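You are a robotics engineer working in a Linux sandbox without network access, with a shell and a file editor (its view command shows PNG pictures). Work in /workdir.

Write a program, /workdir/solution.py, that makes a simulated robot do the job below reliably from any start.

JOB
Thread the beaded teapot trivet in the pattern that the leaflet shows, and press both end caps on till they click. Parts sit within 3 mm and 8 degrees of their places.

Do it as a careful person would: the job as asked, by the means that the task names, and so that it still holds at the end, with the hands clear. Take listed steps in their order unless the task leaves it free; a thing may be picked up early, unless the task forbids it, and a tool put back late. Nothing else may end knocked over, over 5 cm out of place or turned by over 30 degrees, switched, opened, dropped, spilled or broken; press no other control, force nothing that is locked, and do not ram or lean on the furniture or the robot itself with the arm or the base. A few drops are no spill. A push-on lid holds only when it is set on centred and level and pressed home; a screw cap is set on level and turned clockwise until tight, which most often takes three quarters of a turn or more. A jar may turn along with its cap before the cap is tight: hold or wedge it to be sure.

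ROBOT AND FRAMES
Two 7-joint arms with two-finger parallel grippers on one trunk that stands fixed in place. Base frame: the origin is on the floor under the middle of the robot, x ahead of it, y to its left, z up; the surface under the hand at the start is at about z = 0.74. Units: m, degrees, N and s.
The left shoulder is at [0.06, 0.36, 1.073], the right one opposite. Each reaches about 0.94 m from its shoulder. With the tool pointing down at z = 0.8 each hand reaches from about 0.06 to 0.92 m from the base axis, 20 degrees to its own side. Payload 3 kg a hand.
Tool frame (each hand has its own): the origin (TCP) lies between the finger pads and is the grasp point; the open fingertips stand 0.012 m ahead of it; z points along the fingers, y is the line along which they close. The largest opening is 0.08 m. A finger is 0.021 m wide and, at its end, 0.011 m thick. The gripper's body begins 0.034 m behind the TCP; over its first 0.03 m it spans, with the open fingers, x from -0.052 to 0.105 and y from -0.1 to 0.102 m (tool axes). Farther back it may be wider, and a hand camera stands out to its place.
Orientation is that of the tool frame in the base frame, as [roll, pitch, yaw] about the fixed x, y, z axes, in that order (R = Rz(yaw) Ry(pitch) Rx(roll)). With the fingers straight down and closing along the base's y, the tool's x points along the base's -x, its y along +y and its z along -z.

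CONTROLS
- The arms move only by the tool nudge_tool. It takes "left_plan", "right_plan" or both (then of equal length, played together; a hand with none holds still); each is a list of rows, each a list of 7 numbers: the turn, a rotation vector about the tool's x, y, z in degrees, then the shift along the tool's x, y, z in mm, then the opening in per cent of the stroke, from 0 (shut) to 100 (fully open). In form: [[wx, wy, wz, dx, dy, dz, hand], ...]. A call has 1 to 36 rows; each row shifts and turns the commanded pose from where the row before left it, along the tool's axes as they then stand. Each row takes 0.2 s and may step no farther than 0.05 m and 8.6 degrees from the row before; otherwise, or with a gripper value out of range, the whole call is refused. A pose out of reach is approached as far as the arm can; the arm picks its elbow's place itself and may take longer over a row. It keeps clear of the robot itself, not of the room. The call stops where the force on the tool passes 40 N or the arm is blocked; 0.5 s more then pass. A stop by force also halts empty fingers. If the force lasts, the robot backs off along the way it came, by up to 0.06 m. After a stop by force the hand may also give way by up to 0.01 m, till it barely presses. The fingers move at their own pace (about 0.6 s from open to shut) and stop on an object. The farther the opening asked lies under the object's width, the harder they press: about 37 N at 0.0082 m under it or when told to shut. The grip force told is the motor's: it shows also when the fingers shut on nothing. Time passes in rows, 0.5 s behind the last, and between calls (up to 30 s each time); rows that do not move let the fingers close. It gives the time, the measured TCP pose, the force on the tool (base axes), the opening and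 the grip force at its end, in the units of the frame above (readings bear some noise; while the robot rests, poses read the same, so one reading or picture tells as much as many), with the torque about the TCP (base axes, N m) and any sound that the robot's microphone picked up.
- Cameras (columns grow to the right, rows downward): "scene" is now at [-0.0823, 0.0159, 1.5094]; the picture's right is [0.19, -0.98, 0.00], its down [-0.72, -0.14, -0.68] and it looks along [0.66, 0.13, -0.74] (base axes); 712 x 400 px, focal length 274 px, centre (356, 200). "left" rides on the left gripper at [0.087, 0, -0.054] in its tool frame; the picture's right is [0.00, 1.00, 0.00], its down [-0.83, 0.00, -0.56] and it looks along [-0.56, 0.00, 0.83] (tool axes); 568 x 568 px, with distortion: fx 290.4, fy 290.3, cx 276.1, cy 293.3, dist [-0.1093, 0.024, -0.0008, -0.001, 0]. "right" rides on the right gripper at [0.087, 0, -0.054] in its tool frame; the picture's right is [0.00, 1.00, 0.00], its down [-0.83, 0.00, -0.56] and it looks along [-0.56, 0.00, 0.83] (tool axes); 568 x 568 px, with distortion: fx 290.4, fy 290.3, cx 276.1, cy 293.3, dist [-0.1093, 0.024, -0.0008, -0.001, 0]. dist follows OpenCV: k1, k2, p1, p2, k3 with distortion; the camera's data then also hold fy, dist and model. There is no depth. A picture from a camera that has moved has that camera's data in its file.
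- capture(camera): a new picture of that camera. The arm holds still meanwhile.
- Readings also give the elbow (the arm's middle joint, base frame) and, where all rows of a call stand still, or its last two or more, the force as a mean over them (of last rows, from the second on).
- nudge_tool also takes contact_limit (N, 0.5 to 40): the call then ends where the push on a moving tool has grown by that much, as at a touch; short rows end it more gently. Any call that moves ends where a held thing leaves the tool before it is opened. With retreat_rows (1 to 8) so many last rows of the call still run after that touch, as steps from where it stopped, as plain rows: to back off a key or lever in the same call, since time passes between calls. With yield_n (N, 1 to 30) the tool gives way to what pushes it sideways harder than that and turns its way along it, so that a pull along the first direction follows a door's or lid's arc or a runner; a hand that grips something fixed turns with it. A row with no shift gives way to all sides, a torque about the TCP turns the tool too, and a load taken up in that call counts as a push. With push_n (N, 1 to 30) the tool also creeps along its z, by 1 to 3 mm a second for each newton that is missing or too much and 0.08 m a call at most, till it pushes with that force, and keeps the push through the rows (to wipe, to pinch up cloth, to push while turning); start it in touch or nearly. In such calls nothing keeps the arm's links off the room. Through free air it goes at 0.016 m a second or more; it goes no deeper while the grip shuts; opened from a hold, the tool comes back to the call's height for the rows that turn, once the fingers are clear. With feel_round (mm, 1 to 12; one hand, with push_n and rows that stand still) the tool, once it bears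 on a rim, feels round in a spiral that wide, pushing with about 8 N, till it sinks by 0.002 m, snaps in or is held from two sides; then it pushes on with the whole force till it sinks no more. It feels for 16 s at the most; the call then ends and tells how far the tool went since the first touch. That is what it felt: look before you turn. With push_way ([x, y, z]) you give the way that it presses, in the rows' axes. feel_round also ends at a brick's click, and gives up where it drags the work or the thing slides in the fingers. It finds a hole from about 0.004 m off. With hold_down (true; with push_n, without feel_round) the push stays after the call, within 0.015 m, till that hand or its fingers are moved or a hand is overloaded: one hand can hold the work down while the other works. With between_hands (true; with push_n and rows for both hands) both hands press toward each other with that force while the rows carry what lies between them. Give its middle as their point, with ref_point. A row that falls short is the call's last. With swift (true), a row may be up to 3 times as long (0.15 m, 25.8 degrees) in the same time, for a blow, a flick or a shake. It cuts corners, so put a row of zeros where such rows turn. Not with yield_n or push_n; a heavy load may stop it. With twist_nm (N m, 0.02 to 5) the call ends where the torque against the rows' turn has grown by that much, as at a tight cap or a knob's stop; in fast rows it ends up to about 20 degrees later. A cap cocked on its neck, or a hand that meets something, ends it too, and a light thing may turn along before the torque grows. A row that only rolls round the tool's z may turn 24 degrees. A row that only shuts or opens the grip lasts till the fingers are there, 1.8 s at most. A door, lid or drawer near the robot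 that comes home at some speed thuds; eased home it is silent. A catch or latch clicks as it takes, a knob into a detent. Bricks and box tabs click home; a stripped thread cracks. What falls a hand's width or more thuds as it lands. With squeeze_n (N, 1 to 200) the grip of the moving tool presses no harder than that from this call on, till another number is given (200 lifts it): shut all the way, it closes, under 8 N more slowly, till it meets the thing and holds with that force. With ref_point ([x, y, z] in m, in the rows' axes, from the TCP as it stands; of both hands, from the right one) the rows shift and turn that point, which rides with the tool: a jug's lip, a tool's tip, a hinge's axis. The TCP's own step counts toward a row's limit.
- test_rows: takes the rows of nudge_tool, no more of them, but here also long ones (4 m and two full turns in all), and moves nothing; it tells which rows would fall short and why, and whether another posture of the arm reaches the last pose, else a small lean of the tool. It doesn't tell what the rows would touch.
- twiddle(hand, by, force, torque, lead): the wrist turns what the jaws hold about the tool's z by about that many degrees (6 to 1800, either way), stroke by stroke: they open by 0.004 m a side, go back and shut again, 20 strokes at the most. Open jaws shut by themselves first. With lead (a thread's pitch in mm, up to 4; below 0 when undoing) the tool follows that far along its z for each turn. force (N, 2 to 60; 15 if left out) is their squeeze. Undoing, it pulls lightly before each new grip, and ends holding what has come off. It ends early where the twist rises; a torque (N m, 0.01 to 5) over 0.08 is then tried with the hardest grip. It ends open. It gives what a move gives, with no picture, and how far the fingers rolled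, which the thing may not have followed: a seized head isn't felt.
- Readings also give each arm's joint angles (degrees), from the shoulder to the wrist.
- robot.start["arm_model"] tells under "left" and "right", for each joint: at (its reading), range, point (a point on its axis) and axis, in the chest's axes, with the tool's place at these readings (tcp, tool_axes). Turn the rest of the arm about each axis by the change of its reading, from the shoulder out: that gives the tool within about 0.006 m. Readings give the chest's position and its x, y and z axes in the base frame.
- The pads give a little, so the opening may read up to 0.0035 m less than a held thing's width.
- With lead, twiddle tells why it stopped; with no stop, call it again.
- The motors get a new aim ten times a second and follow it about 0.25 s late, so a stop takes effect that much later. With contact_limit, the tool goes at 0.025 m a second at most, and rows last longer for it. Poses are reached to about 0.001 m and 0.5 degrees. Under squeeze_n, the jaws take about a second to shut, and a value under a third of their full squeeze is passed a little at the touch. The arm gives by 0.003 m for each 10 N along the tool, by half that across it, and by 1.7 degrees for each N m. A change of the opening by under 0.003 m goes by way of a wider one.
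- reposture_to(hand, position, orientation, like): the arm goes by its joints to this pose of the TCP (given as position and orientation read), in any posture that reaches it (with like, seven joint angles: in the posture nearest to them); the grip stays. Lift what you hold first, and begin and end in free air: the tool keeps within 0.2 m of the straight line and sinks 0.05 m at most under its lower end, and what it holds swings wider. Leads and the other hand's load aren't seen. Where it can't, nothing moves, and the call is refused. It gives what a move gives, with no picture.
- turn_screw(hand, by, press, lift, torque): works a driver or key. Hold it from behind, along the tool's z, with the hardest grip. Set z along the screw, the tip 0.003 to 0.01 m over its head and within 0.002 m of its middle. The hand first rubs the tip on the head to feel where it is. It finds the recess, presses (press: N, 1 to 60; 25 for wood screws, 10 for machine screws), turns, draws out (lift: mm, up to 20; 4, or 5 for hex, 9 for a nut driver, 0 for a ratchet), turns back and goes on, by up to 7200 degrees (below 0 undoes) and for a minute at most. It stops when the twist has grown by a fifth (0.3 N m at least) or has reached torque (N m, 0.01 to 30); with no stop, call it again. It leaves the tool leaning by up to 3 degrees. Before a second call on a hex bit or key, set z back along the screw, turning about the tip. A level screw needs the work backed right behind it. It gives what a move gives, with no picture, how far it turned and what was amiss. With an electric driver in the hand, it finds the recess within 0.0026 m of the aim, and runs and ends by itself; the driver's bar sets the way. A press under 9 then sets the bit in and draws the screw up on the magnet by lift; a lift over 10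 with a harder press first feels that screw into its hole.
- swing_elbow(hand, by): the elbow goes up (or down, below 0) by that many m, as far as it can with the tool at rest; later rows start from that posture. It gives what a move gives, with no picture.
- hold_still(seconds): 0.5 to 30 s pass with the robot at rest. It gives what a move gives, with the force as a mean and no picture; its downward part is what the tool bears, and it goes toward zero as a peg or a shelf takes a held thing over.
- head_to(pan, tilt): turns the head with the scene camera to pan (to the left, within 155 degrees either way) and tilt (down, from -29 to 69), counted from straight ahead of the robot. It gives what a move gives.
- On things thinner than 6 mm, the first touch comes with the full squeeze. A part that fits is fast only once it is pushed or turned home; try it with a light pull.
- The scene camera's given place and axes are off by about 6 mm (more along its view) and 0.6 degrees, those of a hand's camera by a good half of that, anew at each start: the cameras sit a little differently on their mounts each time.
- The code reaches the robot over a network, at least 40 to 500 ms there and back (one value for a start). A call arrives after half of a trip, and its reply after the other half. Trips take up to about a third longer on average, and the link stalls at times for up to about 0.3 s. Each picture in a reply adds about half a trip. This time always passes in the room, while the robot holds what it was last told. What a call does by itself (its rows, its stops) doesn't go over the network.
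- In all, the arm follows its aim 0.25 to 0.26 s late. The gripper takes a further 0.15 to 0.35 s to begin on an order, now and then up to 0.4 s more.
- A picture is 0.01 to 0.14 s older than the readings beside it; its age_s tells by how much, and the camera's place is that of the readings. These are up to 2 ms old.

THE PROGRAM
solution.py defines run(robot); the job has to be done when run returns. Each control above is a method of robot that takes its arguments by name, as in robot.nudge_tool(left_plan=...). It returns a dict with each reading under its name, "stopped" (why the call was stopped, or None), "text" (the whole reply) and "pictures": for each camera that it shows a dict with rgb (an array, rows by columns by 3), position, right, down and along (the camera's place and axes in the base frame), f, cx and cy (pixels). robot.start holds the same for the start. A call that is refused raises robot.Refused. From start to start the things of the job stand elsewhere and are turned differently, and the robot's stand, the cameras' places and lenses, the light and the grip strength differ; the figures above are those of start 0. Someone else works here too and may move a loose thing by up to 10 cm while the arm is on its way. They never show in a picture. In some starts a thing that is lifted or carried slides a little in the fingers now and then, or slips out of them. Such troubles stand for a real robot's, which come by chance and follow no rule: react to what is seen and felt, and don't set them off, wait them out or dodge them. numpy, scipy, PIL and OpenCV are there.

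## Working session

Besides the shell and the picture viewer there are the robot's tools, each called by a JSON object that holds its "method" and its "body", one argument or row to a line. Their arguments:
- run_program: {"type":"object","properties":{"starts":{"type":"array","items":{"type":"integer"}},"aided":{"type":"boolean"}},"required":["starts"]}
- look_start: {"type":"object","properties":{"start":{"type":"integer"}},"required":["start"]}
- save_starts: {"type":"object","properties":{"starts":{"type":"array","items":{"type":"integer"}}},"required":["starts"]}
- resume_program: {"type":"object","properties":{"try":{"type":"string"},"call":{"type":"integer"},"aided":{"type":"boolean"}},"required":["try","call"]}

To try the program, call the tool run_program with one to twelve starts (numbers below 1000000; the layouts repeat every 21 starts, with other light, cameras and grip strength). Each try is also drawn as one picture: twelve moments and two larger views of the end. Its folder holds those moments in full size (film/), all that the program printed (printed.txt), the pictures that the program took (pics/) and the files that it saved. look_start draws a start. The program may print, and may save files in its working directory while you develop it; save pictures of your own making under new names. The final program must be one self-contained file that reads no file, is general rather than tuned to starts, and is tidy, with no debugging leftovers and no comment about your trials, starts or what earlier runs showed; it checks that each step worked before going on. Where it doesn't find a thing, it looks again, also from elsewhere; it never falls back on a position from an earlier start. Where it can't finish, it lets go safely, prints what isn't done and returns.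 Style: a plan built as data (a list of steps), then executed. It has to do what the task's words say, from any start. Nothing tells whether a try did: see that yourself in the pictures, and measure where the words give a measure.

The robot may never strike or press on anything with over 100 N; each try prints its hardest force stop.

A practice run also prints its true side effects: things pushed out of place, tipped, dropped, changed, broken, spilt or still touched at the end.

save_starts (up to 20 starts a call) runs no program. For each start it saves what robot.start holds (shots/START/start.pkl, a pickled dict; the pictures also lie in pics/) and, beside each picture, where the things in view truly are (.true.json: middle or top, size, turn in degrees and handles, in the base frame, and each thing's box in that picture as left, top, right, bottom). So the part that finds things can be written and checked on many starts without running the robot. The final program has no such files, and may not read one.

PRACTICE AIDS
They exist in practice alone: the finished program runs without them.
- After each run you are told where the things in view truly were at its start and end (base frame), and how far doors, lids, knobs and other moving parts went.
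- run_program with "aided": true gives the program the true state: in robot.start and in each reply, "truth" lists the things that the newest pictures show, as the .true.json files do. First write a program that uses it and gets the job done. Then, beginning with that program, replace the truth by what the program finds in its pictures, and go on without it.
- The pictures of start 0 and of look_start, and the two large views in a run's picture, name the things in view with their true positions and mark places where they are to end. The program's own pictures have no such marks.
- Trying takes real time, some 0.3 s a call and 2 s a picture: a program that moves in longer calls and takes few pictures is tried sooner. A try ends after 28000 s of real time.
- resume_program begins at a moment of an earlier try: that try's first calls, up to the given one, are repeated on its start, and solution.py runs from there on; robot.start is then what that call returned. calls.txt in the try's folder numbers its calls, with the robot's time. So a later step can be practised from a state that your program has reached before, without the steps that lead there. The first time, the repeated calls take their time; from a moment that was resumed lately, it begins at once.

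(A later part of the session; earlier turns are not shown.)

```bash
cd /workdir && cat src/h_job.py
```

```text
# ---------------------------------------------------------------- doing the job

# Views of one half of the board: x and y from its middle, yaw, pitch and distance (for the left hand).
SURVEY = [(0.02, 0.24, 0, 12, 0.30), (0.0, 0.22, -85, 0, 0.29), (0.0, 0.24, -165, 0, 0.27), (0.0, 0.22, 60, 5, 0.27),
          (0.15, 0.10, -10, -10, 0.24), (-0.08, 0.06, -30, 15, 0.27)]
SEARCH = [(0.20, 0.28, -20, 15, 0.22), (0.20, 0.05, -60, 10, 0.22), (0.05, 0.04, -100, 0, 0.24),
          (-0.10, 0.10, -120, 0, 0.24), (-0.10, 0.34, -60, 0, 0.24), (0.08, 0.42, 20, 0, 0.26)]
ROD_VIEWS = (-50, 45, -130)
ATTEMPTS = 8


class Job:
    """The robot's skills for this job; each raises Trouble where it did not work."""

    def __init__(self, robot):
        self.robot = robot
        self.arms = [Arm(robot, "left"), Arm(robot, "right")]
        self.world = None
        self.held = None  # the part in the hand, in the tool frame
        self.board_colour = {}
        self.not_found = set()
        self.offered = None  # the last step whose part was lowered to the rods

    # ------------------------------------------------------------ looking

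    def use(self, arm):
        for other in self.arms:
            if other is not arm:
                self.arm = other
                other.park()
        self.arm = arm
        return arm

    def look(self):
        view = self.arm.look()
        self.board_colour[self.arm] = view.balance(self.world.board, self.board_colour.get(self.arm))
        view.blockers = [self.world.trivet_box()]
        return view

    def look_from(self, pose):
        self.arm.opening = STROKE
        self.arm.travel(pose)
        return self.look()

    def sweep(self, arm, stations):
        self.use(arm)
        poses = [arm.viewpoint(np.array([*(self.world.board + (x, arm.side * y)), BOARD_Z]), arm.side * yaw, pitch, distance, 0.95)
                 for x, y, yaw, pitch, distance in stations]
        return [self.look_from(pose) for pose in poses if pose is not None]

    def find_board(self):
        views = [View(picture) for picture in self.robot.start["pictures"].values()]
        for pan in (0, 25, -25, None):
            board = find_board(views, 0.004)
            if board is not None:
                self.world = World(board)
                return
            if pan is not None:
                self.robot.head_to(pan=pan, tilt=45)
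                views.append(View(self.robot.capture(camera="scene")["pictures"]["scene"]))
        raise Trouble("the work board is not in sight")

    def survey(self):
        """Looks the board over with each hand, finds how the cameras sit, and then where everything is."""
        world, views = self.world, []
        for arm in reversed(self.arms):
            own, sightings = [], []
            for stations in (SURVEY, SEARCH):
                new = self.sweep(arm, stations)
                own += new
                sightings += [s for view in new for s in find_round_parts(view, world.board, world.in_jig, BEAD_KINDS)]
                if (mount := calibrate(sightings, world.board)) is not None:
                    break
            else:
                raise Trouble(f"the {arm.name} camera sees too few beads")
            arm.mount = mount
            note('mount', arm.name, mount * 1000, len(sightings))
            for view in own:
                view.set_mount(mount)
            views += own
        board = find_board(views, 0.002)
        if board is None:
            raise Trouble("the work board is not in sight")
        self.world = World(board)
        self.find_rods(0.008)
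        for view in views:
            view.blockers = [self.world.trivet_box()]
        self.world.notice(views)
        note_world(self.world)

    def rod_view(self, yaw, height, slant=22):
        """A picture of the rods, or of what is on them at this height."""
        arm = self.arm
        pose = arm.viewpoint(np.array([*self.world.frame[:2], height]), arm.side * yaw, 0, 0.19, slant=slant)
        if pose is None:
            raise Trouble("the rods are out of reach")
        view = self.look_from(pose)
        view.blockers = []
        return view

    def find_rods(self, search):
        world = self.world
        if self.arm not in threading_arms(world, self.arms):
            self.use(threading_arms(world, self.arms)[0])
        frame = fit_frame([self.rod_view(yaw, 0.84) for yaw in ROD_VIEWS], world.frame, world.covered(), search)
        if frame is None:
            raise Trouble("the rods are not where the jig should hold them")
        world.frame = frame

    def close_views(self, point, count):
        """Up to so many poses from which a camera sees a place from near by, each from another side."""
        world = self.world
        obstacles = world.obstacles(None)
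        for arm in sorted(self.arms, key=lambda arm: np.linalg.norm(arm.shoulder - point)):
            choices = np.array(list(product(arm.side * YAWS[::2], (0, -15, 15, -30, 30), (0.15, 0.19, 0.24), (0.4, 0.6))))
            poses = np.column_stack([np.zeros((len(choices), 3)), choices[:, :2], np.zeros(len(choices))])
            axes = tool_axes(poses)
            sights = np.column_stack([-choices[:, 3], 0 * choices[:, 3], np.sqrt(1 - choices[:, 3] ** 2)])
            rays = np.einsum("nij,nj->ni", axes, sights)
            poses[:, :3] = point - rays * choices[:, 2:3] - axes @ CAMERA_PLACE
            usable = (arm.reaches(poses, 0.005) & arm.reaches(at_height(poses, TRAVEL_Z), 0.005) & (poses[:, 2] > 0.80)
                      & (rays[:, 2] < -0.55) & ~crosses_box(point, point - rays * 0.25, world.trivet_box() + [[-0.01], [0.01]]))
            poses, rays, costs = poses[usable], rays[usable], 8 * choices[usable, 2] - rays[usable, 2]
            chosen = []
            while len(chosen) < count and len(poses) and costs.min() < 5:
                best = costs.argmin()
                if room_for_arm(arm, poses[best][None], hand_boxes(STROKE), obstacles)[0] > 0.012:
                    chosen.append(poses[best])
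                    costs = costs + 3 * np.maximum(1 - angle_between(rays, rays[best]) / 70, 0)
                costs[best] = np.inf
            if chosen:
                return arm, sorted(chosen, key=lambda pose: pose[3])
        raise Trouble("a part lies where no camera gets near it")

    def look_round(self, point):
        arm, poses = self.close_views(point, 3)
        self.use(arm)
        views = [self.look_from(pose) for pose in poses]
        self.world.notice(views)
        return views

    def inspect(self, part):
        """Looks at a part from several sides, to be sure of its place and of how it lies."""
        part.inspected = True
        views = self.look_round(part.centre)
        part.inspected = True
        if part in self.world.parts and part.kind.shape != "bar":
            part.judge_axis(views)
            note('inspected', part.kind.name, part.centre, part.axes[:, 2], part.tilt, part.trust)

    def search(self, kind):
        """Looks for missing parts of a kind: where one was last known, at doubtful ones, then all over the board."""
        world = self.world
        note('search', kind.name)
        if kind in world.last_place:
            with suppress(Trouble):
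                self.look_round(world.last_place.pop(kind))
        arms = sorted(self.arms, key=lambda arm: arm.parked)
        for sweep in [None, *product((SEARCH, SURVEY), arms)]:
            if sweep is not None:
                world.notice(self.sweep(sweep[1], sweep[0]))
            for part in sorted(world.parts, key=lambda p: -p.trust):
                if part.kind is kind and part.trust <= 0.9 and not part.inspected and kind in world.missing():
                    self.inspect(part)
            if kind not in world.missing():
                self.not_found.discard(kind)
                return
        self.not_found.add(kind)

    def take_stock(self, needed=None):
        """Searches for whatever is missing; again for a kind that was not found before, once it is needed."""
        for kind in self.world.missing():
            if kind not in self.not_found or kind is needed and not self.world.loose(kind):
                self.search(kind)
        if needed is not None and not self.world.loose(needed):
            raise DeadEnd(f"no {needed.name} is to be found")

    def look_at_held(self):
        """Measures how the part sits in the fingers, and objects if it has moved too far to be threaded."""
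        held = self.held
        view = self.look()
        view.blockers = []
        centre, axes = view.from_tool(held.centre), view.tool_axes @ held.axes
        if held.kind.shape == "bar":
            holes = sight_holes(view, held.kind, centre, axes, 0.003)
            if holes:
                centre, axes, holes = fit_bar(held.kind, centre, axes, holes, np.array([0.002, 0.0005, 0.001, 2.0, 1.0]))
            steady = len(holes) >= 2 and angle_between(axes[:, 2], UP) < 2.5
            note('held bar', held.centre * 1000, (view.to_tool(centre) - held.centre) * 1000, len(holes), angle_between(axes[:, 2], UP), axes[:, 0])
        else:
            sighting = fit_outline(view, held.kind, centre)
            distance = (centre - view.place) @ sighting.ray
            if held.kind is CAP:
                axis, score = cap_axis(centre, [view])
                level = score < 12
            else:
                axis, score = bead_axis(held.kind, view.place + sighting.ray * distance, [view])
                level = score < 0.25 or angle_between(axis, UP) < 20
            steady = (level and sighting.support > 0.6 and sighting.miss(centre) < 0.002
                      and abs(sighting.distance / distance - 0.96) < 0.08 and blob_score(view, held.kind, sighting.point) > 0.1)
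            note('held', held.kind.name, held.centre * 1000, 'miss', round(sighting.miss(centre) * 1000, 2), np.array([sighting.distance / distance, sighting.support, blob_score(view, held.kind, sighting.point), angle_between(axis, UP), score]))
            centre = view.place + sighting.ray * distance
        if not steady:
            raise Trouble(f"the {held.kind.name} has moved in the fingers")
        held.centre = view.to_tool(centre)

    def is_seated(self, step, view):
        """Whether a picture shows the bead or cap of this step in its place."""
        part = self.world.seated(step)
        sighting = fit_outline(view, part.kind, part.centre)
        note('seat', step, (sighting.point - part.centre) * 1000, round(sighting.miss(part.centre) * 1000, 2), sighting.support, blob_score(view, part.kind, part.centre))
        return sighting.miss(part.centre) < 0.003 and blob_score(view, part.kind, sighting.point) > 0.2

    def seat_views(self, step):
        for yaw in (-35, 10, -60):
            yield self.rod_view(yaw, seat_of(step), 35)

    def bar_heights(self, step):
        """How far the ends of this step's bar are above their seat, or None if it is not on the rods."""
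        seen = []
        for view in self.seat_views(step):
            heights = bar_end_heights(view, PATTERN[step][0], self.world.frame, seat_of(step))
            note('bar ends', heights)
            if None not in heights:
                if max(heights) < 0.004:
                    return np.array(heights)
                seen.append(heights)
        return np.median(seen, axis=0) if len(seen) > 1 else None

    def confirm_seated(self, step):
        """Whether the part of this step is in its place; a bar that has stuck aslant is pressed down first."""
        if PATTERN[step][0].shape != "bar":
            return any(self.is_seated(step, view) for view in self.seat_views(step))
        for _ in range(4):
            heights = self.bar_heights(step)
            if heights is None or heights.max() < 0.004:
                return heights is not None
            self.ease_down(step, heights)
        return False

    # ------------------------------------------------------------ handling loose parts

    def pick(self, part, grip):
        """Takes a part after a look from close above it; false if that look calls for another plan."""
        world, arm = self.world, self.use(grip.arm)
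        for _ in range(3):
            before = Part(part.kind, part.centre, part.axes)
            arm.opening = grip.opening
            arm.travel(grip.above, grip.leans)
            view = self.look()
            world.notice([view])
            if part not in world.parts:
                return False
            if part.kind.shape != "bar" and not part.inspected:
                part.judge_axis([view])
                if part.kind is CAP or not part.is_upright or part.seen_in != view.name:
                    self.inspect(part)
                    return False
            grip = same_grip(world, grip, before, part)
            if grip is None:
                return False
            if np.all(np.abs(arm.pose - at_height(grip.pose, arm.pose[2])) < (0.012, 0.012, 1, 9, 1, 1)):
                break
        else:
            raise Trouble(f"the {part.kind.name} keeps moving")
        note('pick', part.kind.name, part.centre, arm.name, grip.pose, grip.opening, round(grip.cost, 2), grip.hover, 'err', arm.error * 1000)
        world.failed.append(grip)
        arm.opening = grip.opening
        goal = arm.aim(grip.pose)
        arm.go(at_height(goal, arm.pose[2]), 0.008)
        if not arm.move(goal, 0.005, contact_limit=4) and arm.true_place()[2] > grip.pose[2] + 0.002:
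            raise Trouble(f"the fingers met something on the way to the {part.kind.name}")
        arm.set_opening(0, FIRM if part.kind.shape == "bar" else GENTLE)
        note('gap', arm.gap)
        widths = [part.kind.width] + [part.kind.height] * (part.kind.shape == "bar" and part.tilt > 30)
        width = next((width for width in widths if -0.004 < arm.gap - width < 0.002), None)
        if width is None:
            arm.set_opening(grip.opening)
            world.forget(part)
            raise Trouble(f"the fingers did not close on the {part.kind.name}")
        axes = tool_axes(arm.pose)
        self.held = Part(part.kind, (part.centre - arm.true_place()) @ axes, axes.T @ part.axes)
        self.held.square_in_hand(width)
        world.failed.remove(grip)
        world.parts.remove(part)
        return True

    def carry(self, goal):
        arm = self.arm
        for lowest in (0.80, 0.87, 0.94):
            arrived = arm.follow(low_path(self.world, arm, self.held, goal, lowest))
            if not self.holds():
                raise Trouble(f"the {self.held.kind.name} slipped out")
            if arrived:
                return
            if not arm.reply["stopped"]:
                arm.raise_elbow()
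        raise Trouble(f"the {self.held.kind.name} could not be carried there")

    def release(self, opening):
        self.arm.set_opening(opening)
        self.held = None

    def holds(self):
        return self.held is not None and self.arm.gap > 0.008 and "left the tool" not in str(self.arm.reply["stopped"])
< truncated lines 307-309 >
... a free spot, as upright as the hand can lean, and looks at it there."""
        world, arm, held = self.world, self.arm, self.held
        taken = list(avoid)
        for last in (False, False, True):
            spot = choose_spot(world, self.arms, arm, held, taken)
            if spot is None:
                raise Trouble(f"there is no room for the {held.kind.name}")
            note('spot', spot.pose, round(spot.cost, 2))
            self.carry(shifted(spot.pose, UP * 0.02))
            goal = arm.aim(spot.pose)
            if arm.move(shifted(goal, UP * 0.009), 0.005, contact_limit=6 if held.kind.shape == "bar" else 3) or last:
                break
            if not self.holds():
                raise Trouble(f"the {held.kind.name} slipped out")
            taken.append(spot.pose[:3])
        if not arm.reply["stopped"]:
            arm.move(shifted(goal, -UP * 0.006), 0.0015, contact_limit=5 if held.kind.shape == "bar" else 2.5)
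        note('down', (arm.true_place() - spot.pose[:3]) * 1000, arm.reply['stopped'], arm.reading('contact_force'))
        self.release(spot.opening)
        part = carried(held, shifted(spot.pose, -UP * 0.003))
        part.settle()
        world.parts.append(part)
        arm.go(spot.above, 0.012)
        world.notice([self.look()])

    def push(self, bar, start, shift, moved):
        """Slides or tips a bar with a fingertip."""
        world, arm = self.world, self.use(start.arm)
        note('push', bar.kind.name, bar.centre, bar.axes[:, 0], arm.name, start.pose, start.cost, shift)
        world.failed.append(start)
        arm.opening = start.opening
        arm.travel(start.above, start.leans)
        place = bar.centre
        world.notice([self.look()])
        if bar not in world.parts or np.linalg.norm(bar.centre - place) > 0.004:
            return
        pose = arm.aim(shifted(start.pose, bar.centre - place))
        if not arm.move(pose, 0.004, contact_limit=2) and arm.true_place()[2] > start.pose[2] + 0.003:
            raise Trouble(f"the fingers did not get down beside the {bar.kind.name}")
        arm.move(shifted(pose, shift), 0.004, contact_limit=6)
        note('pushed', arm.true_place() - start.pose[:3], arm.reply['stopped'])
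        arm.go(shifted(arm.pose, UP * 0.03 - 0.003 * unit(shift)), 0.01)
        bar.centre, bar.axes = moved.centre, moved.axes
        self.look_round(bar.centre)
        note('now', [(p.centre, p.axes[:, 0]) for p in world.parts if p.kind is bar.kind], moved.centre, moved.axes[:, 0])
        if np.linalg.norm(bar.centre - place) > 0.01:
            world.failed.remove(start)

    def rake(self, part):
        """Sweeps a part along the gap behind the board with a bar: a round one to before a shoulder, a bar past the corner."""
        world = self.world
        is_bar = part.kind.shape == "bar"
        arm = self.arms[1] if is_bar or part.centre[1] < 0 else self.arms[0]
        half = part.size[0] / 2
        goal = world.board[1] - BOARD_HALF[1] + 0.035 if is_bar else np.clip(arm.shoulder[1], *(world.board[1] + (-0.38, 0.38)))
        if (goal - part.centre[1]) * arm.side < 0.02:
            raise DeadEnd(f"no hand gets at the {part.kind.name}")
        start, end = (np.array([part.centre[0] + 0.004, y - arm.side * (half + room), TABLE_Z + 0.009])
                      for y, room in ((part.centre[1], 0.028), (goal, 0.011)))
        for other in world.parts:
            near = np.linalg.norm(other.spheres(0)[:, None, :2] - line(start, end)[:, :2], axis=-1).min()
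            if other is not part and near < 0.075 and on_board(world.board, other.centre):
                return self.relocate(other, 1)
        choice = choose_stick(world, arm)
        if choice is None:
            bar = next((p for p in world.all_loose() if p.kind.shape == "bar" and p.is_upright), None)
            if bar is None:
                raise DeadEnd(f"no hand gets at the {part.kind.name}")
            return self.relocate(bar, 1)
        if not self.pick(*choice):
            return None
        sweep = choose_sweep(world.without(part), arm, self.held, start, end)
        if sweep is None:
            self.set_down()
            raise DeadEnd(f"not even a bar gets at the {part.kind.name}")
        note('rake', part.kind.name, part.centre, start, end, sweep.pose, sweep.cost, self.held.centre)
        self.carry(shifted(sweep.pose, UP * 0.04))
        self.look()
        pose = arm.aim(sweep.pose)
        if arm.move(pose, 0.004, contact_limit=2):
            arm.move(shifted(pose, end - start), 0.005, contact_limit=5)
        note('raked', arm.true_place() - sweep.pose[:3], arm.reply['stopped'])
        part.centre = part.centre + [0, arm.side * max(abs(arm.pose[1] - pose[1]) - 0.017, 0), 0]
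        world.forget(part)
        arm.go(shifted(arm.pose, [0, -0.005 * arm.side, 0.04]), 0.01)
        return self.set_down(line(start, end, 0.02))

    def relocate(self, part, depth=0):
        """Takes one step toward having a part upright where it is easy to take; with a neighbour, if that is in the way."""
        world = self.world
        is_bar, behind = part.kind.shape == "bar", part.centre[0] > world.board[0] + BOARD_HALF[0]
        if not is_bar and not part.inspected and not (on_board(world.board, part.centre) and part.is_upright):
            return self.inspect(part)
        if not (is_bar and part.tilt > 60):
            if grip := choose_grip(world, self.arms, part, world.obstacles(part), True):
                return self.set_down() if self.pick(part, grip) else None
            if depth < 2 and (grip := choose_grip(world, self.arms, part, world.obstacles(None, loose=False), True)):
                boxes = hand_boxes(grip.opening, part.grip_width)
                return self.relocate(min(world.without(part).parts, default=part,
                                         key=lambda other: room_for_boxes(grip.pose[None], boxes, other.spheres(0))[0]), depth + 1)
        if behind and depth == 0:
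            return self.rake(part)
        if is_bar and (way := choose_push(world, self.arms, part)):
            return self.push(part, *way)
        nearest = min(world.without(part).parts, key=part.distance_to, default=None)
        if depth < 2 and nearest is not None and nearest.distance_to(part) < 0.06:
            return self.relocate(nearest, depth + 1)
        raise DeadEnd(f"no hand gets at the {part.kind.name}")

    def is_awkward(self, part):
        """Whether the finished trivet would be in the way of taking a part, or it takes a leaning hand."""
        world = self.world
        if world.distance_to_rods(part) < 0.085:
            return direct_grip(world, self.arms, part, world.obstacles(part, finished=True)) is None
        obstacles = world.obstacles(None, finished=True, loose=False)
        return not part.is_upright or choose_grip(world, self.arms, part, obstacles, False) is None

    def make_room(self):
        """Moves the awkward parts to good places while the rods are still bare."""
        left = []
        for _ in range(40):
            self.take_stock()
            part = next((part for part in self.world.all_loose() if part not in left and self.is_awkward(part)), None)
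            if part is None:
                return
            try:
                self.relocate(part)
            except DeadEnd:
                left.append(part)

    def fetch(self, kind):
        """Ends with an upright part of this kind in a hand that reaches the rods."""
        world = self.world
        for _ in range(16):
            self.take_stock(kind)
            parts = world.loose(kind)
            grips = [(grip, part) for part in parts if (grip := direct_grip(world, self.arms, part, world.obstacles(part)))]
            if grips:
                grip, part = min(grips, key=lambda pair: pair[0].cost + 3 * world.distance_to_rods(pair[1]))
                if self.pick(part, grip):
                    return
            else:
                grips = [choose_grip(world, self.arms, part, world.obstacles(part), True) for part in parts]
                self.relocate(parts[np.argmin([grip.cost if grip else IMPOSSIBLE for grip in grips])])
        raise Trouble(f"no {kind.name} would stand upright within reach")

    # ------------------------------------------------------------ building the trivet

    def bring_over_rods(self, step):
        """Fetches the part of a step, looks at it beside the rods, and holds it just above their tips."""
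        kind, rod = PATTERN[step]
        self.fetch(kind)
        world, arm, held = self.world, self.arm, self.held
        height = (ROD_TIPS.max() if rod is None else ROD_TIPS[rod]) + 0.008 + kind.height / 2 + held.centre[2]
        aside = np.array([-0.054 if arm.pose[0] < world.frame[0] - 0.03 else 0.054, 0.0, 0.0])
        self.carry(shifted(thread_pose(world, arm, step, held.centre, height + 0.002), aside))
        for _ in range(2 if kind.shape == "bar" else 1):
            self.look_at_held()
            arm.go(arm.aim(thread_pose(world, arm, step, held.centre, height)), 0.012)

    def thread(self, step):
        """Lowers a part on to the rods and lets it slide home."""
        kind, rod = PATTERN[step]
        self.bring_over_rods(step)
        arm, held = self.arm, self.held
        tip = ROD_TIPS.min() if rod is None else ROD_TIPS[rod]
        height = max(0.874 if tip > 0.89 else 0.868, seat_of(step) + held.centre[2] + 0.0015)
        self.offered, arm.clicks = step, 0
        arm.move(arm.aim(thread_pose(self.world, arm, step, held.centre, height)), 0.003, contact_limit=6 if rod is None else 4)
        entered = (ROD_TIPS.max() if rod is None else tip) - (arm.true_place()[2] - held.centre[2] - kind.height / 2)
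        note('thread', step, round(entered * 1000, 1), arm.reply['stopped'], arm.reading('contact_force'))
        if entered < 0.006 and self.holds():
            raise Trouble(f"the {kind.name} did not go on")
        self.release(kind.width + 0.010)
        arm.rise(0.015)

    def ease_down(self, step, heights):
        """Presses the higher end of a bar on the rods down with a fingertip."""
        bar = self.world.seated(step)
        offsets = np.array([0.036, 0.066, 0.072]) * (1 if heights[0] > heights[1] else -1)
        tips = bar.centre + offsets[:, None] * bar.axes[:, 0] + UP * bar.kind.height / 2
        touch = choose_touch(self.world, self.arms, tips, np.array([0.5, 0.0, 0.5]), UP * (heights.max() + 0.01))
        if touch is None:
            raise DeadEnd(f"the {bar.kind.name} has stuck where no finger gets at it")
        note('ease', heights, touch.arm.name, touch.pose, touch.cost)
        arm = self.use(touch.arm)
        arm.opening = touch.opening
        arm.travel(at_height(touch.pose, TRAVEL_Z), touch.leans)
        arm.centre_elbow()
        self.look()
        arm.move(arm.aim(touch.pose), 0.004, contact_limit=5)
        note('eased', (arm.true_place() - touch.pose[:3]) * 1000, arm.reply['stopped'])
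        arm.rise(0.012)
        self.use(self.arm if self.arm in threading_arms(self.world, self.arms) else threading_arms(self.world, self.arms)[0])

    def fit(self, step):
        """One step of the leaflet, with a look to see that the part is in its place."""
        if self.offered == step:
            with suppress(Trouble):
                self.find_rods(0.004)
        if self.offered != step or not self.confirm_seated(step):
            self.offered = None
            self.thread(step)
            if not self.confirm_seated(step):
                raise Trouble(f"the {PATTERN[step][0].name} is not in its place")
        self.offered = None
        self.world.done = step + 1

    def press_cap(self, step):
        """Presses a cap home with the shut fingers, and listens for its click."""
        arm = self.arm
        over = thread_pose(self.world, arm, step, np.zeros(3), seat_of(step) + CAP_PROFILE[-1, 1] + FINGERTIP)
        arm.opening = 0.0
        arm.travel(at_height(over, TRAVEL_Z))
        self.look()
        arm.move(arm.aim(shifted(over, -UP * 0.004)), 0.003, contact_limit=2)
        note('touch', (arm.true_place() - over[:3]) * 1000, arm.reading('contact_force'))
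        if arm.true_place()[2] > over[2] + 0.005:
            raise Trouble("the end cap sits too high")
        arm.press(22)
        if not arm.clicks:
            raise Trouble("the end cap did not click")
        if not self.confirm_seated(step):
            raise DeadEnd("the end cap is not in its place")

    def recover(self):
        """Frees the hand after trouble: a part that it still holds is set down on the board."""
        arm = self.arm
        if self.held is not None and not self.holds():
            self.world.last_place[self.held.kind] = np.array([*arm.pose[:2], BOARD_Z + 0.01])
            self.held = None
        if self.held is not None:
            self.set_down()
        arm.rise(0.012)

    def retire(self):
        """Takes both hands clear of the work; what could not be set down on a good spot is lowered where it is."""
        if self.holds():
            self.arm.move(at_height(self.arm.pose, TABLE_Z + FINGERTIP), 0.004, contact_limit=3)
            self.release(self.arm.gap + 0.012)
        for arm in sorted(self.arms, key=lambda arm: arm is not self.arm):
            arm.park()


def make_plan(job):
    """The job as a list of steps: what each achieves, and the skill and arguments that do it."""
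    plan = [("find the work board", job.find_board, ()),
            ("find the rods and the parts", job.survey, ()),
            ("make room round the rods", job.make_room, ())]
    for step, (kind, rod) in enumerate(PATTERN):
        where = "all rods" if rod is None else f"rod {rod + 1}"
        plan.append((f"put the {kind.name} on {where} (part {step + 1} of {len(PATTERN)})", job.fit, (step,)))
        if kind is CAP:
            plan.append((f"press the {kind.name} on {where} till it clicks", job.press_cap, (step,)))
    return plan


def carry_out(job, skill, arguments):
    """Tries a step till it works; returns the last trouble if it never does."""
    trouble = None
    for _ in range(ATTEMPTS):
        try:
            if trouble is not None:
                job.recover()
            skill(*arguments)
            return None
        except (Trouble, job.robot.Refused) as problem:
            trouble = problem
            note('TROUBLE', problem, job.arm.pose); print('T', job.world.done, str(problem)[:70])
            if isinstance(problem, DeadEnd):
                break
    return trouble


def run(robot):
    job = Job(robot)
    for name, skill, arguments in make_plan(job):
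        trouble = carry_out(job, skill, arguments)
        if trouble is not None:
            print(f"Not done: could not {name}, nor any later step: {trouble}.")
            carry_out(job, job.recover, ())
            break
    else:
        print("The trivet is threaded and both end caps are on.")
    carry_out(job, job.retire, ())
```

{"method": "run_program", "body": {
  "starts": [3,6,10,1]
}}

```text
start 3: the program ran to its end; ended at 142 s after 53 calls; force stops 0; side effects: tv spacer is still touched; picture: runs/026_start3/film.png
truly, at the start (base frame, m): large red bead middle [0.656, -0.187, 0.763], turned 65.0 degrees; large cream bead middle [0.679, -0.323, 0.763], turned 42.0 degrees; large cream bead middle [0.749, -0.234, 0.763], turned 28.0 degrees; large red bead middle [0.787, 0.206, 0.763], turned -103.0 degrees; large black bead middle [0.839, -0.214, 0.763], turned 75.0 degrees; large green bead middle [0.665, 0.329, 0.763], turned 107.0 degrees; large green bead middle [0.65, -0.27, 0.763], turned 21.0 degrees; large black bead middle [0.531, -0.27, 0.763], turned -180.0 degrees; large black bead middle [0.562, 0.315, 0.763], turned -16.0 degrees; large green bead middle [0.715, 0.301, 0.763], turned -52.0 degrees; large green bead middle [0.659, 0.38, 0.763], turned -89.0 degrees; large black bead middle [0.786, 0.11, 0.763], turned 12.0 degrees; large red bead middle [0.764, -0.28, 0.763], turned -106.0 degrees; large cream bead middle [0.512, 0.278, 0.763], turned -116.0 degrees; large cream bead middle [0.697, 0.094, 0.763], turned -30.0 degrees; large red bead middle [0.536, -0.196, 0.763], turned 150.0 degrees
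truly, at the end (base frame, m): large red bead middle [0.656, -0.187, 0.763], turned 65.0 degrees; large cream bead middle [0.679, -0.323, 0.763], turned 42.0 degrees; large cream bead middle [0.749, -0.234, 0.763], turned 28.0 degrees; large red bead middle [0.787, 0.206, 0.763], turned -103.0 degrees; large black bead middle [0.839, -0.214, 0.763], turned 75.0 degrees; large green bead middle [0.665, 0.329, 0.763], turned 107.0 degrees; large green bead middle [0.65, -0.27, 0.763], turned 21.0 degrees; large black bead middle [0.531, -0.27, 0.763], turned -180.0 degrees; large black bead middle [0.562, 0.315, 0.763], turned -16.0 degrees; large green bead middle [0.715, 0.301, 0.763], turned -52.0 degrees; large green bead middle [0.659, 0.38, 0.763], turned -89.0 degrees; large black bead middle [0.786, 0.11, 0.763], turned 12.0 degrees; large red bead middle [0.764, -0.28, 0.763], turned -106.0 degrees; large cream bead middle [0.512, 0.278, 0.763], turned -116.0 degrees; large cream bead middle [0.73, 0.092, 0.763], turned -21.0 degrees; large red bead middle [0.536, -0.196, 0.763], turned 150.0 degrees
Traceback (most recent call last):
  File "solution.py", line 2206, in run
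    _run(_PX)
    ~~~~^^^^^
  File "solution.py", line 2163, in run
    trouble = carry_out(job, skill, arguments)
  File "solution.py", line 2150, in carry_out
    skill(*arguments)
    ~~~~~^^^^^^^^^^^^
  File "solution.py", line 2012, in make_room
    self.relocate(part)
    ~~~~~~~~~~~~~^^^^^^
  File "solution.py", line 1987, in relocate
    return self.rake(part)
           ~~~~~~~~~^^^^^^
  File "solution.py", line 1948, in rake
    return self.relocate(other, 1)
           ~~~~~~~~~~~~~^^^^^^^^^^
  File "solution.py", line 1981, in relocate
    return self.set_down() if self.pick(part, grip) else None
                              ~~~~~~~~~^^^^^^^^^^^^
  File "solution.py", line 1853, in pick
    widths = [part.kind.width] + [part.kind.height] * (part.kind.shape == "bar" and part.tilt > 30)
                                 ~~~~~~~~~~~~~~~~~~~^~~~~~~~~~~~~~~~~~~~~~~~~~~~~~~~~~~~~~~~~~~~~~~
TypeError: can't multiply sequence by non-int of type 'numpy.bool'
calls 53 pics 18 real s 159 cpu 36

start 6: the program ran to its end; ended at 418 s after 153 calls; force stops 0; side effects: tv spacer is still touched; picture: runs/026_start6/film.png
truly, at the start (base frame, m): large red bead middle [0.909, 0.18, 0.752], turned 41.0 degrees; large cream bead middle [0.588, -0.219, 0.763], turned 115.0 degrees; large cream bead middle [0.742, -0.13, 0.763], turned -2.0 degrees; large red bead middle [0.612, 0.443, 0.763], turned 20.0 degrees; large black bead middle [0.731, 0.179, 0.763], turned -7.0 degrees; large green bead middle [0.669, 0.482, 0.763], turned -38.0 degrees; large green bead middle [0.827, 0.004, 0.763], turned 160.0 degrees; large black bead middle [0.514, 0.1, 0.763], turned -52.0 degrees; large black bead middle [0.726, 0.432, 0.763], turned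 -3.0 degrees; large green bead middle [0.519, 0.324, 0.763], turned 86.0 degrees; large green bead middle [0.748, 0.283, 0.763], turned -39.0 degrees; large black bead middle [0.574, 0.347, 0.763], turned 47.0 degrees; large red bead middle [0.521, -0.024, 0.763], turned -27.0 degrees; large cream bead middle [0.523, 0.396, 0.763], turned -27.0 degrees; large cream bead middle [0.747, 0.353, 0.763], turned -52.0 degrees; large red bead middle [0.747, 0.029, 0.763], turned -91.0 degrees
truly, at the end (base frame, m): large cream bead middle [0.742, -0.13, 0.763], turned -2.0 degrees; large red bead middle [0.612, 0.443, 0.763], turned 20.0 degrees; large black bead middle [0.731, 0.179, 0.763], turned -7.0 degrees; large green bead middle [0.669, 0.482, 0.763], turned -38.0 degrees; large green bead middle [0.729, -0.015, 0.763], turned -170.0 degrees; large black bead middle [0.514, 0.1, 0.763], turned -51.0 degrees; large green bead middle [0.519, 0.324, 0.763], turned 86.0 degrees; large black bead middle [0.574, 0.347, 0.763], turned 47.0 degrees; large red bead middle [0.521, -0.024, 0.763], turned -27.0 degrees; large cream bead middle [0.523, 0.396, 0.763], turned -27.0 degrees; large cream bead middle [0.747, 0.353, 0.763], turned -52.0 degrees; large red bead middle [0.747, 0.029, 0.763], turned -91.0 degrees; thin pale bar middle [0.574, 0.221, 0.757], turned -132.0 degrees; thick dark bar middle [0.804, 0.166, 0.76], turned 103.0 degrees; wooden end cap middle [0.616, -0.154, 0.761], turned -123.0 degrees; trivet frame middle [0.655, 0.155, 0.824], turned -90.0 degrees
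Traceback (most recent call last):
  File "solution.py", line 2206, in run
    _run(_PX)
    ~~~~^^^^^
  File "solution.py", line 2163, in run
    trouble = carry_out(job, skill, arguments)
  File "solution.py", line 2150, in carry_out
    skill(*arguments)
    ~~~~~^^^^^^^^^^^^
  File "solution.py", line 2012, in make_room
    self.relocate(part)
    ~~~~~~~~~~~~~^^^^^^
  File "solution.py", line 1981, in relocate
    return self.set_down() if self.pick(part, grip) else None
                              ~~~~~~~~~^^^^^^^^^^^^
  File "solution.py", line 1853, in pick
    widths = [part.kind.width] + [part.kind.height] * (part.kind.shape == "bar" and part.tilt > 30)
                                 ~~~~~~~~~~~~~~~~~~~^~~~~~~~~~~~~~~~~~~~~~~~~~~~~~~~~~~~~~~~~~~~~~~
TypeError: can't multiply sequence by non-int of type 'numpy.bool'
calls 153 pics 43 real s 370 cpu 50

start 10: the program ran to its end; ended at 589 s after 199 calls; force stops 0; side effects: tv spacer is still touched; picture: runs/026_start10/film.png
truly, at the start (base frame, m): large red bead middle [0.673, 0.04, 0.763], turned -94.0 degrees; large cream bead middle [0.796, -0.004, 0.763], turned 4.0 degrees; large cream bead middle [0.561, 0.146, 0.763], turned 7.0 degrees; large red bead middle [0.779, 0.221, 0.763], turned -110.0 degrees; large black bead middle [0.483, -0.001, 0.763], turned 31.0 degrees; large green bead middle [0.831, 0.295, 0.752], turned 77.0 degrees; large green bead middle [0.685, -0.02, 0.763], turned 85.0 degrees; large black bead middle [0.57, -0.273, 0.763], turned 160.0 degrees; large black bead middle [0.734, 0.219, 0.763], turned 96.0 degrees; large green bead middle [0.532, 0.481, 0.763], turned 135.0 degrees; large green bead middle [0.465, 0.355, 0.763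], turned 113.0 degrees; large black bead middle [0.473, 0.432, 0.763], turned -89.0 degrees; large red bead middle [0.543, -0.219, 0.763], turned 121.0 degrees; large cream bead middle [0.711, 0.284, 0.763], turned -20.0 degrees; large cream bead middle [0.765, 0.179, 0.763], turned -171.0 degrees; large red bead middle [0.461, -0.105, 0.763], turned 148.0 degrees
truly, at the end (base frame, m): large red bead middle [0.673, 0.04, 0.763], turned -94.0 degrees; large cream bead middle [0.724, -0.11, 0.763], turned 1.0 degrees; large cream bead middle [0.543, 0.237, 0.763], turned 7.0 degrees; large black bead middle [0.483, -0.001, 0.763], turned 31.0 degrees; large green bead middle [0.651, 0.401, 0.764], turned 120.0 degrees; large green bead middle [0.685, -0.02, 0.763], turned 85.0 degrees; large black bead middle [0.57, -0.273, 0.763], turned 160.0 degrees; large green bead middle [0.532, 0.481, 0.763], turned 135.0 degrees; large green bead middle [0.465, 0.355, 0.763], turned 113.0 degrees; large black bead middle [0.473, 0.432, 0.763], turned -89.0 degrees; large red bead middle [0.543, -0.219, 0.763], turned 121.0 degrees; large red bead middle [0.461, -0.105, 0.763], turned 148.0 degrees; thin pale bar middle [0.49, 0.125, 0.757], turned 83.0 degrees; thick dark bar middle [0.67, 0.337, 0.76], turned -9.0 degrees; wooden end cap middle [0.694, -0.064, 0.761], turned -123.0 degrees; trivet frame middle [0.605, 0.105, 0.824], turned -90.0 degrees
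Traceback (most recent call last):
  File "solution.py", line 2206, in run
    _run(_PX)
    ~~~~^^^^^
  File "solution.py", line 2163, in run
    trouble = carry_out(job, skill, arguments)
  File "solution.py", line 2150, in carry_out
    skill(*arguments)
    ~~~~~^^^^^^^^^^^^
  File "solution.py", line 2012, in make_room
    self.relocate(part)
    ~~~~~~~~~~~~~^^^^^^
  File "solution.py", line 1981, in relocate
    return self.set_down() if self.pick(part, grip) else None
                              ~~~~~~~~~^^^^^^^^^^^^
  File "solution.py", line 1853, in pick
    widths = [part.kind.width] + [part.kind.height] * (part.kind.shape == "bar" and part.tilt > 30)
                                 ~~~~~~~~~~~~~~~~~~~^~~~~~~~~~~~~~~~~~~~~~~~~~~~~~~~~~~~~~~~~~~~~~~
TypeError: can't multiply sequence by non-int of type 'numpy.bool'
calls 199 pics 43 real s 623 cpu 155

start 1: the program ran to its end; ended at 341 s after 128 calls; force stops 0; side effects: tv bar is still touched; picture: runs/026_start1/film.png
truly, at the start (base frame, m): large red bead middle [0.781, -0.02, 0.763], turned 13.0 degrees; large cream bead middle [0.557, -0.092, 0.763], turned -4.0 degrees; large cream bead middle [0.689, 0.006, 0.763], turned 106.0 degrees; large red bead middle [0.657, 0.475, 0.763], turned 93.0 degrees; large black bead middle [0.702, -0.053, 0.763], turned -63.0 degrees; large green bead middle [0.731, 0.357, 0.763], turned 81.0 degrees; large green bead middle [0.562, -0.202, 0.763], turned -157.0 degrees; large black bead middle [0.647, 0.08, 0.763], turned 21.0 degrees; large black bead middle [0.615, 0.189, 0.763], turned 117.0 degrees; large green bead middle [0.605, 0.514, 0.763], turned -118.0 degrees; large green bead middle [0.599, 0.307, 0.763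], turned 116.0 degrees; large black bead middle [0.721, 0.508, 0.763], turned -28.0 degrees; large red bead middle [0.682, -0.204, 0.763], turned -149.0 degrees; large cream bead middle [0.888, 0.354, 0.763], turned -176.0 degrees; large cream bead middle [0.753, 0.424, 0.763], turned -12.0 degrees; large red bead middle [0.775, -0.107, 0.763], turned 124.0 degrees
truly, at the end (base frame, m): large red bead middle [0.644, -0.089, 0.763], turned 53.0 degrees; large cream bead middle [0.557, -0.092, 0.763], turned -4.0 degrees; large cream bead middle [0.689, 0.006, 0.763], turned 106.0 degrees; large black bead middle [0.702, -0.053, 0.763], turned -63.0 degrees; large green bead middle [0.562, -0.202, 0.763], turned -157.0 degrees; large black bead middle [0.63, 0.076, 0.763], turned 11.0 degrees; large black bead middle [0.615, 0.189, 0.763], turned 117.0 degrees; large red bead middle [0.682, -0.204, 0.763], turned -149.0 degrees; large red bead middle [0.775, -0.107, 0.763], turned 124.0 degrees; thin pale bar middle [0.909, 0.167, 0.757], turned -83.0 degrees; thick dark bar middle [0.825, 0.212, 0.76], turned -114.0 degrees; wooden end cap middle [0.781, 0.271, 0.761], turned 15.0 degrees; wooden end cap middle [0.648, -0.016, 0.761], turned 168.0 degrees; teal work board middle [0.735, 0.155, 0.752], turned -90.0 degrees; blue rope brass end middle [0.948, 0.212, 0.748], turned 178.0 degrees; trivet frame middle [0.705, 0.155, 0.824], turned -90.0 degrees
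Traceback (most recent call last):
  File "solution.py", line 2206, in run
    _run(_PX)
    ~~~~^^^^^
  File "solution.py", line 2163, in run
    trouble = carry_out(job, skill, arguments)
  File "solution.py", line 2150, in carry_out
    skill(*arguments)
    ~~~~~^^^^^^^^^^^^
  File "solution.py", line 2012, in make_room
    self.relocate(part)
    ~~~~~~~~~~~~~^^^^^^
  File "solution.py", line 1992, in relocate
    return self.relocate(nearest, depth + 1)
           ~~~~~~~~~~~~~^^^^^^^^^^^^^^^^^^^^
  File "solution.py", line 1981, in relocate
    return self.set_down() if self.pick(part, grip) else None
                              ~~~~~~~~~^^^^^^^^^^^^
  File "solution.py", line 1853, in pick
    widths = [part.kind.width] + [part.kind.height] * (part.kind.shape == "bar" and part.tilt > 30)
                                 ~~~~~~~~~~~~~~~~~~~^~~~~~~~~~~~~~~~~~~~~~~~~~~~~~~~~~~~~~~~~~~~~~~
TypeError: can't multiply sequence by non-int of type 'numpy.bool'
calls 128 pics 31 real s 343 cpu 75
```

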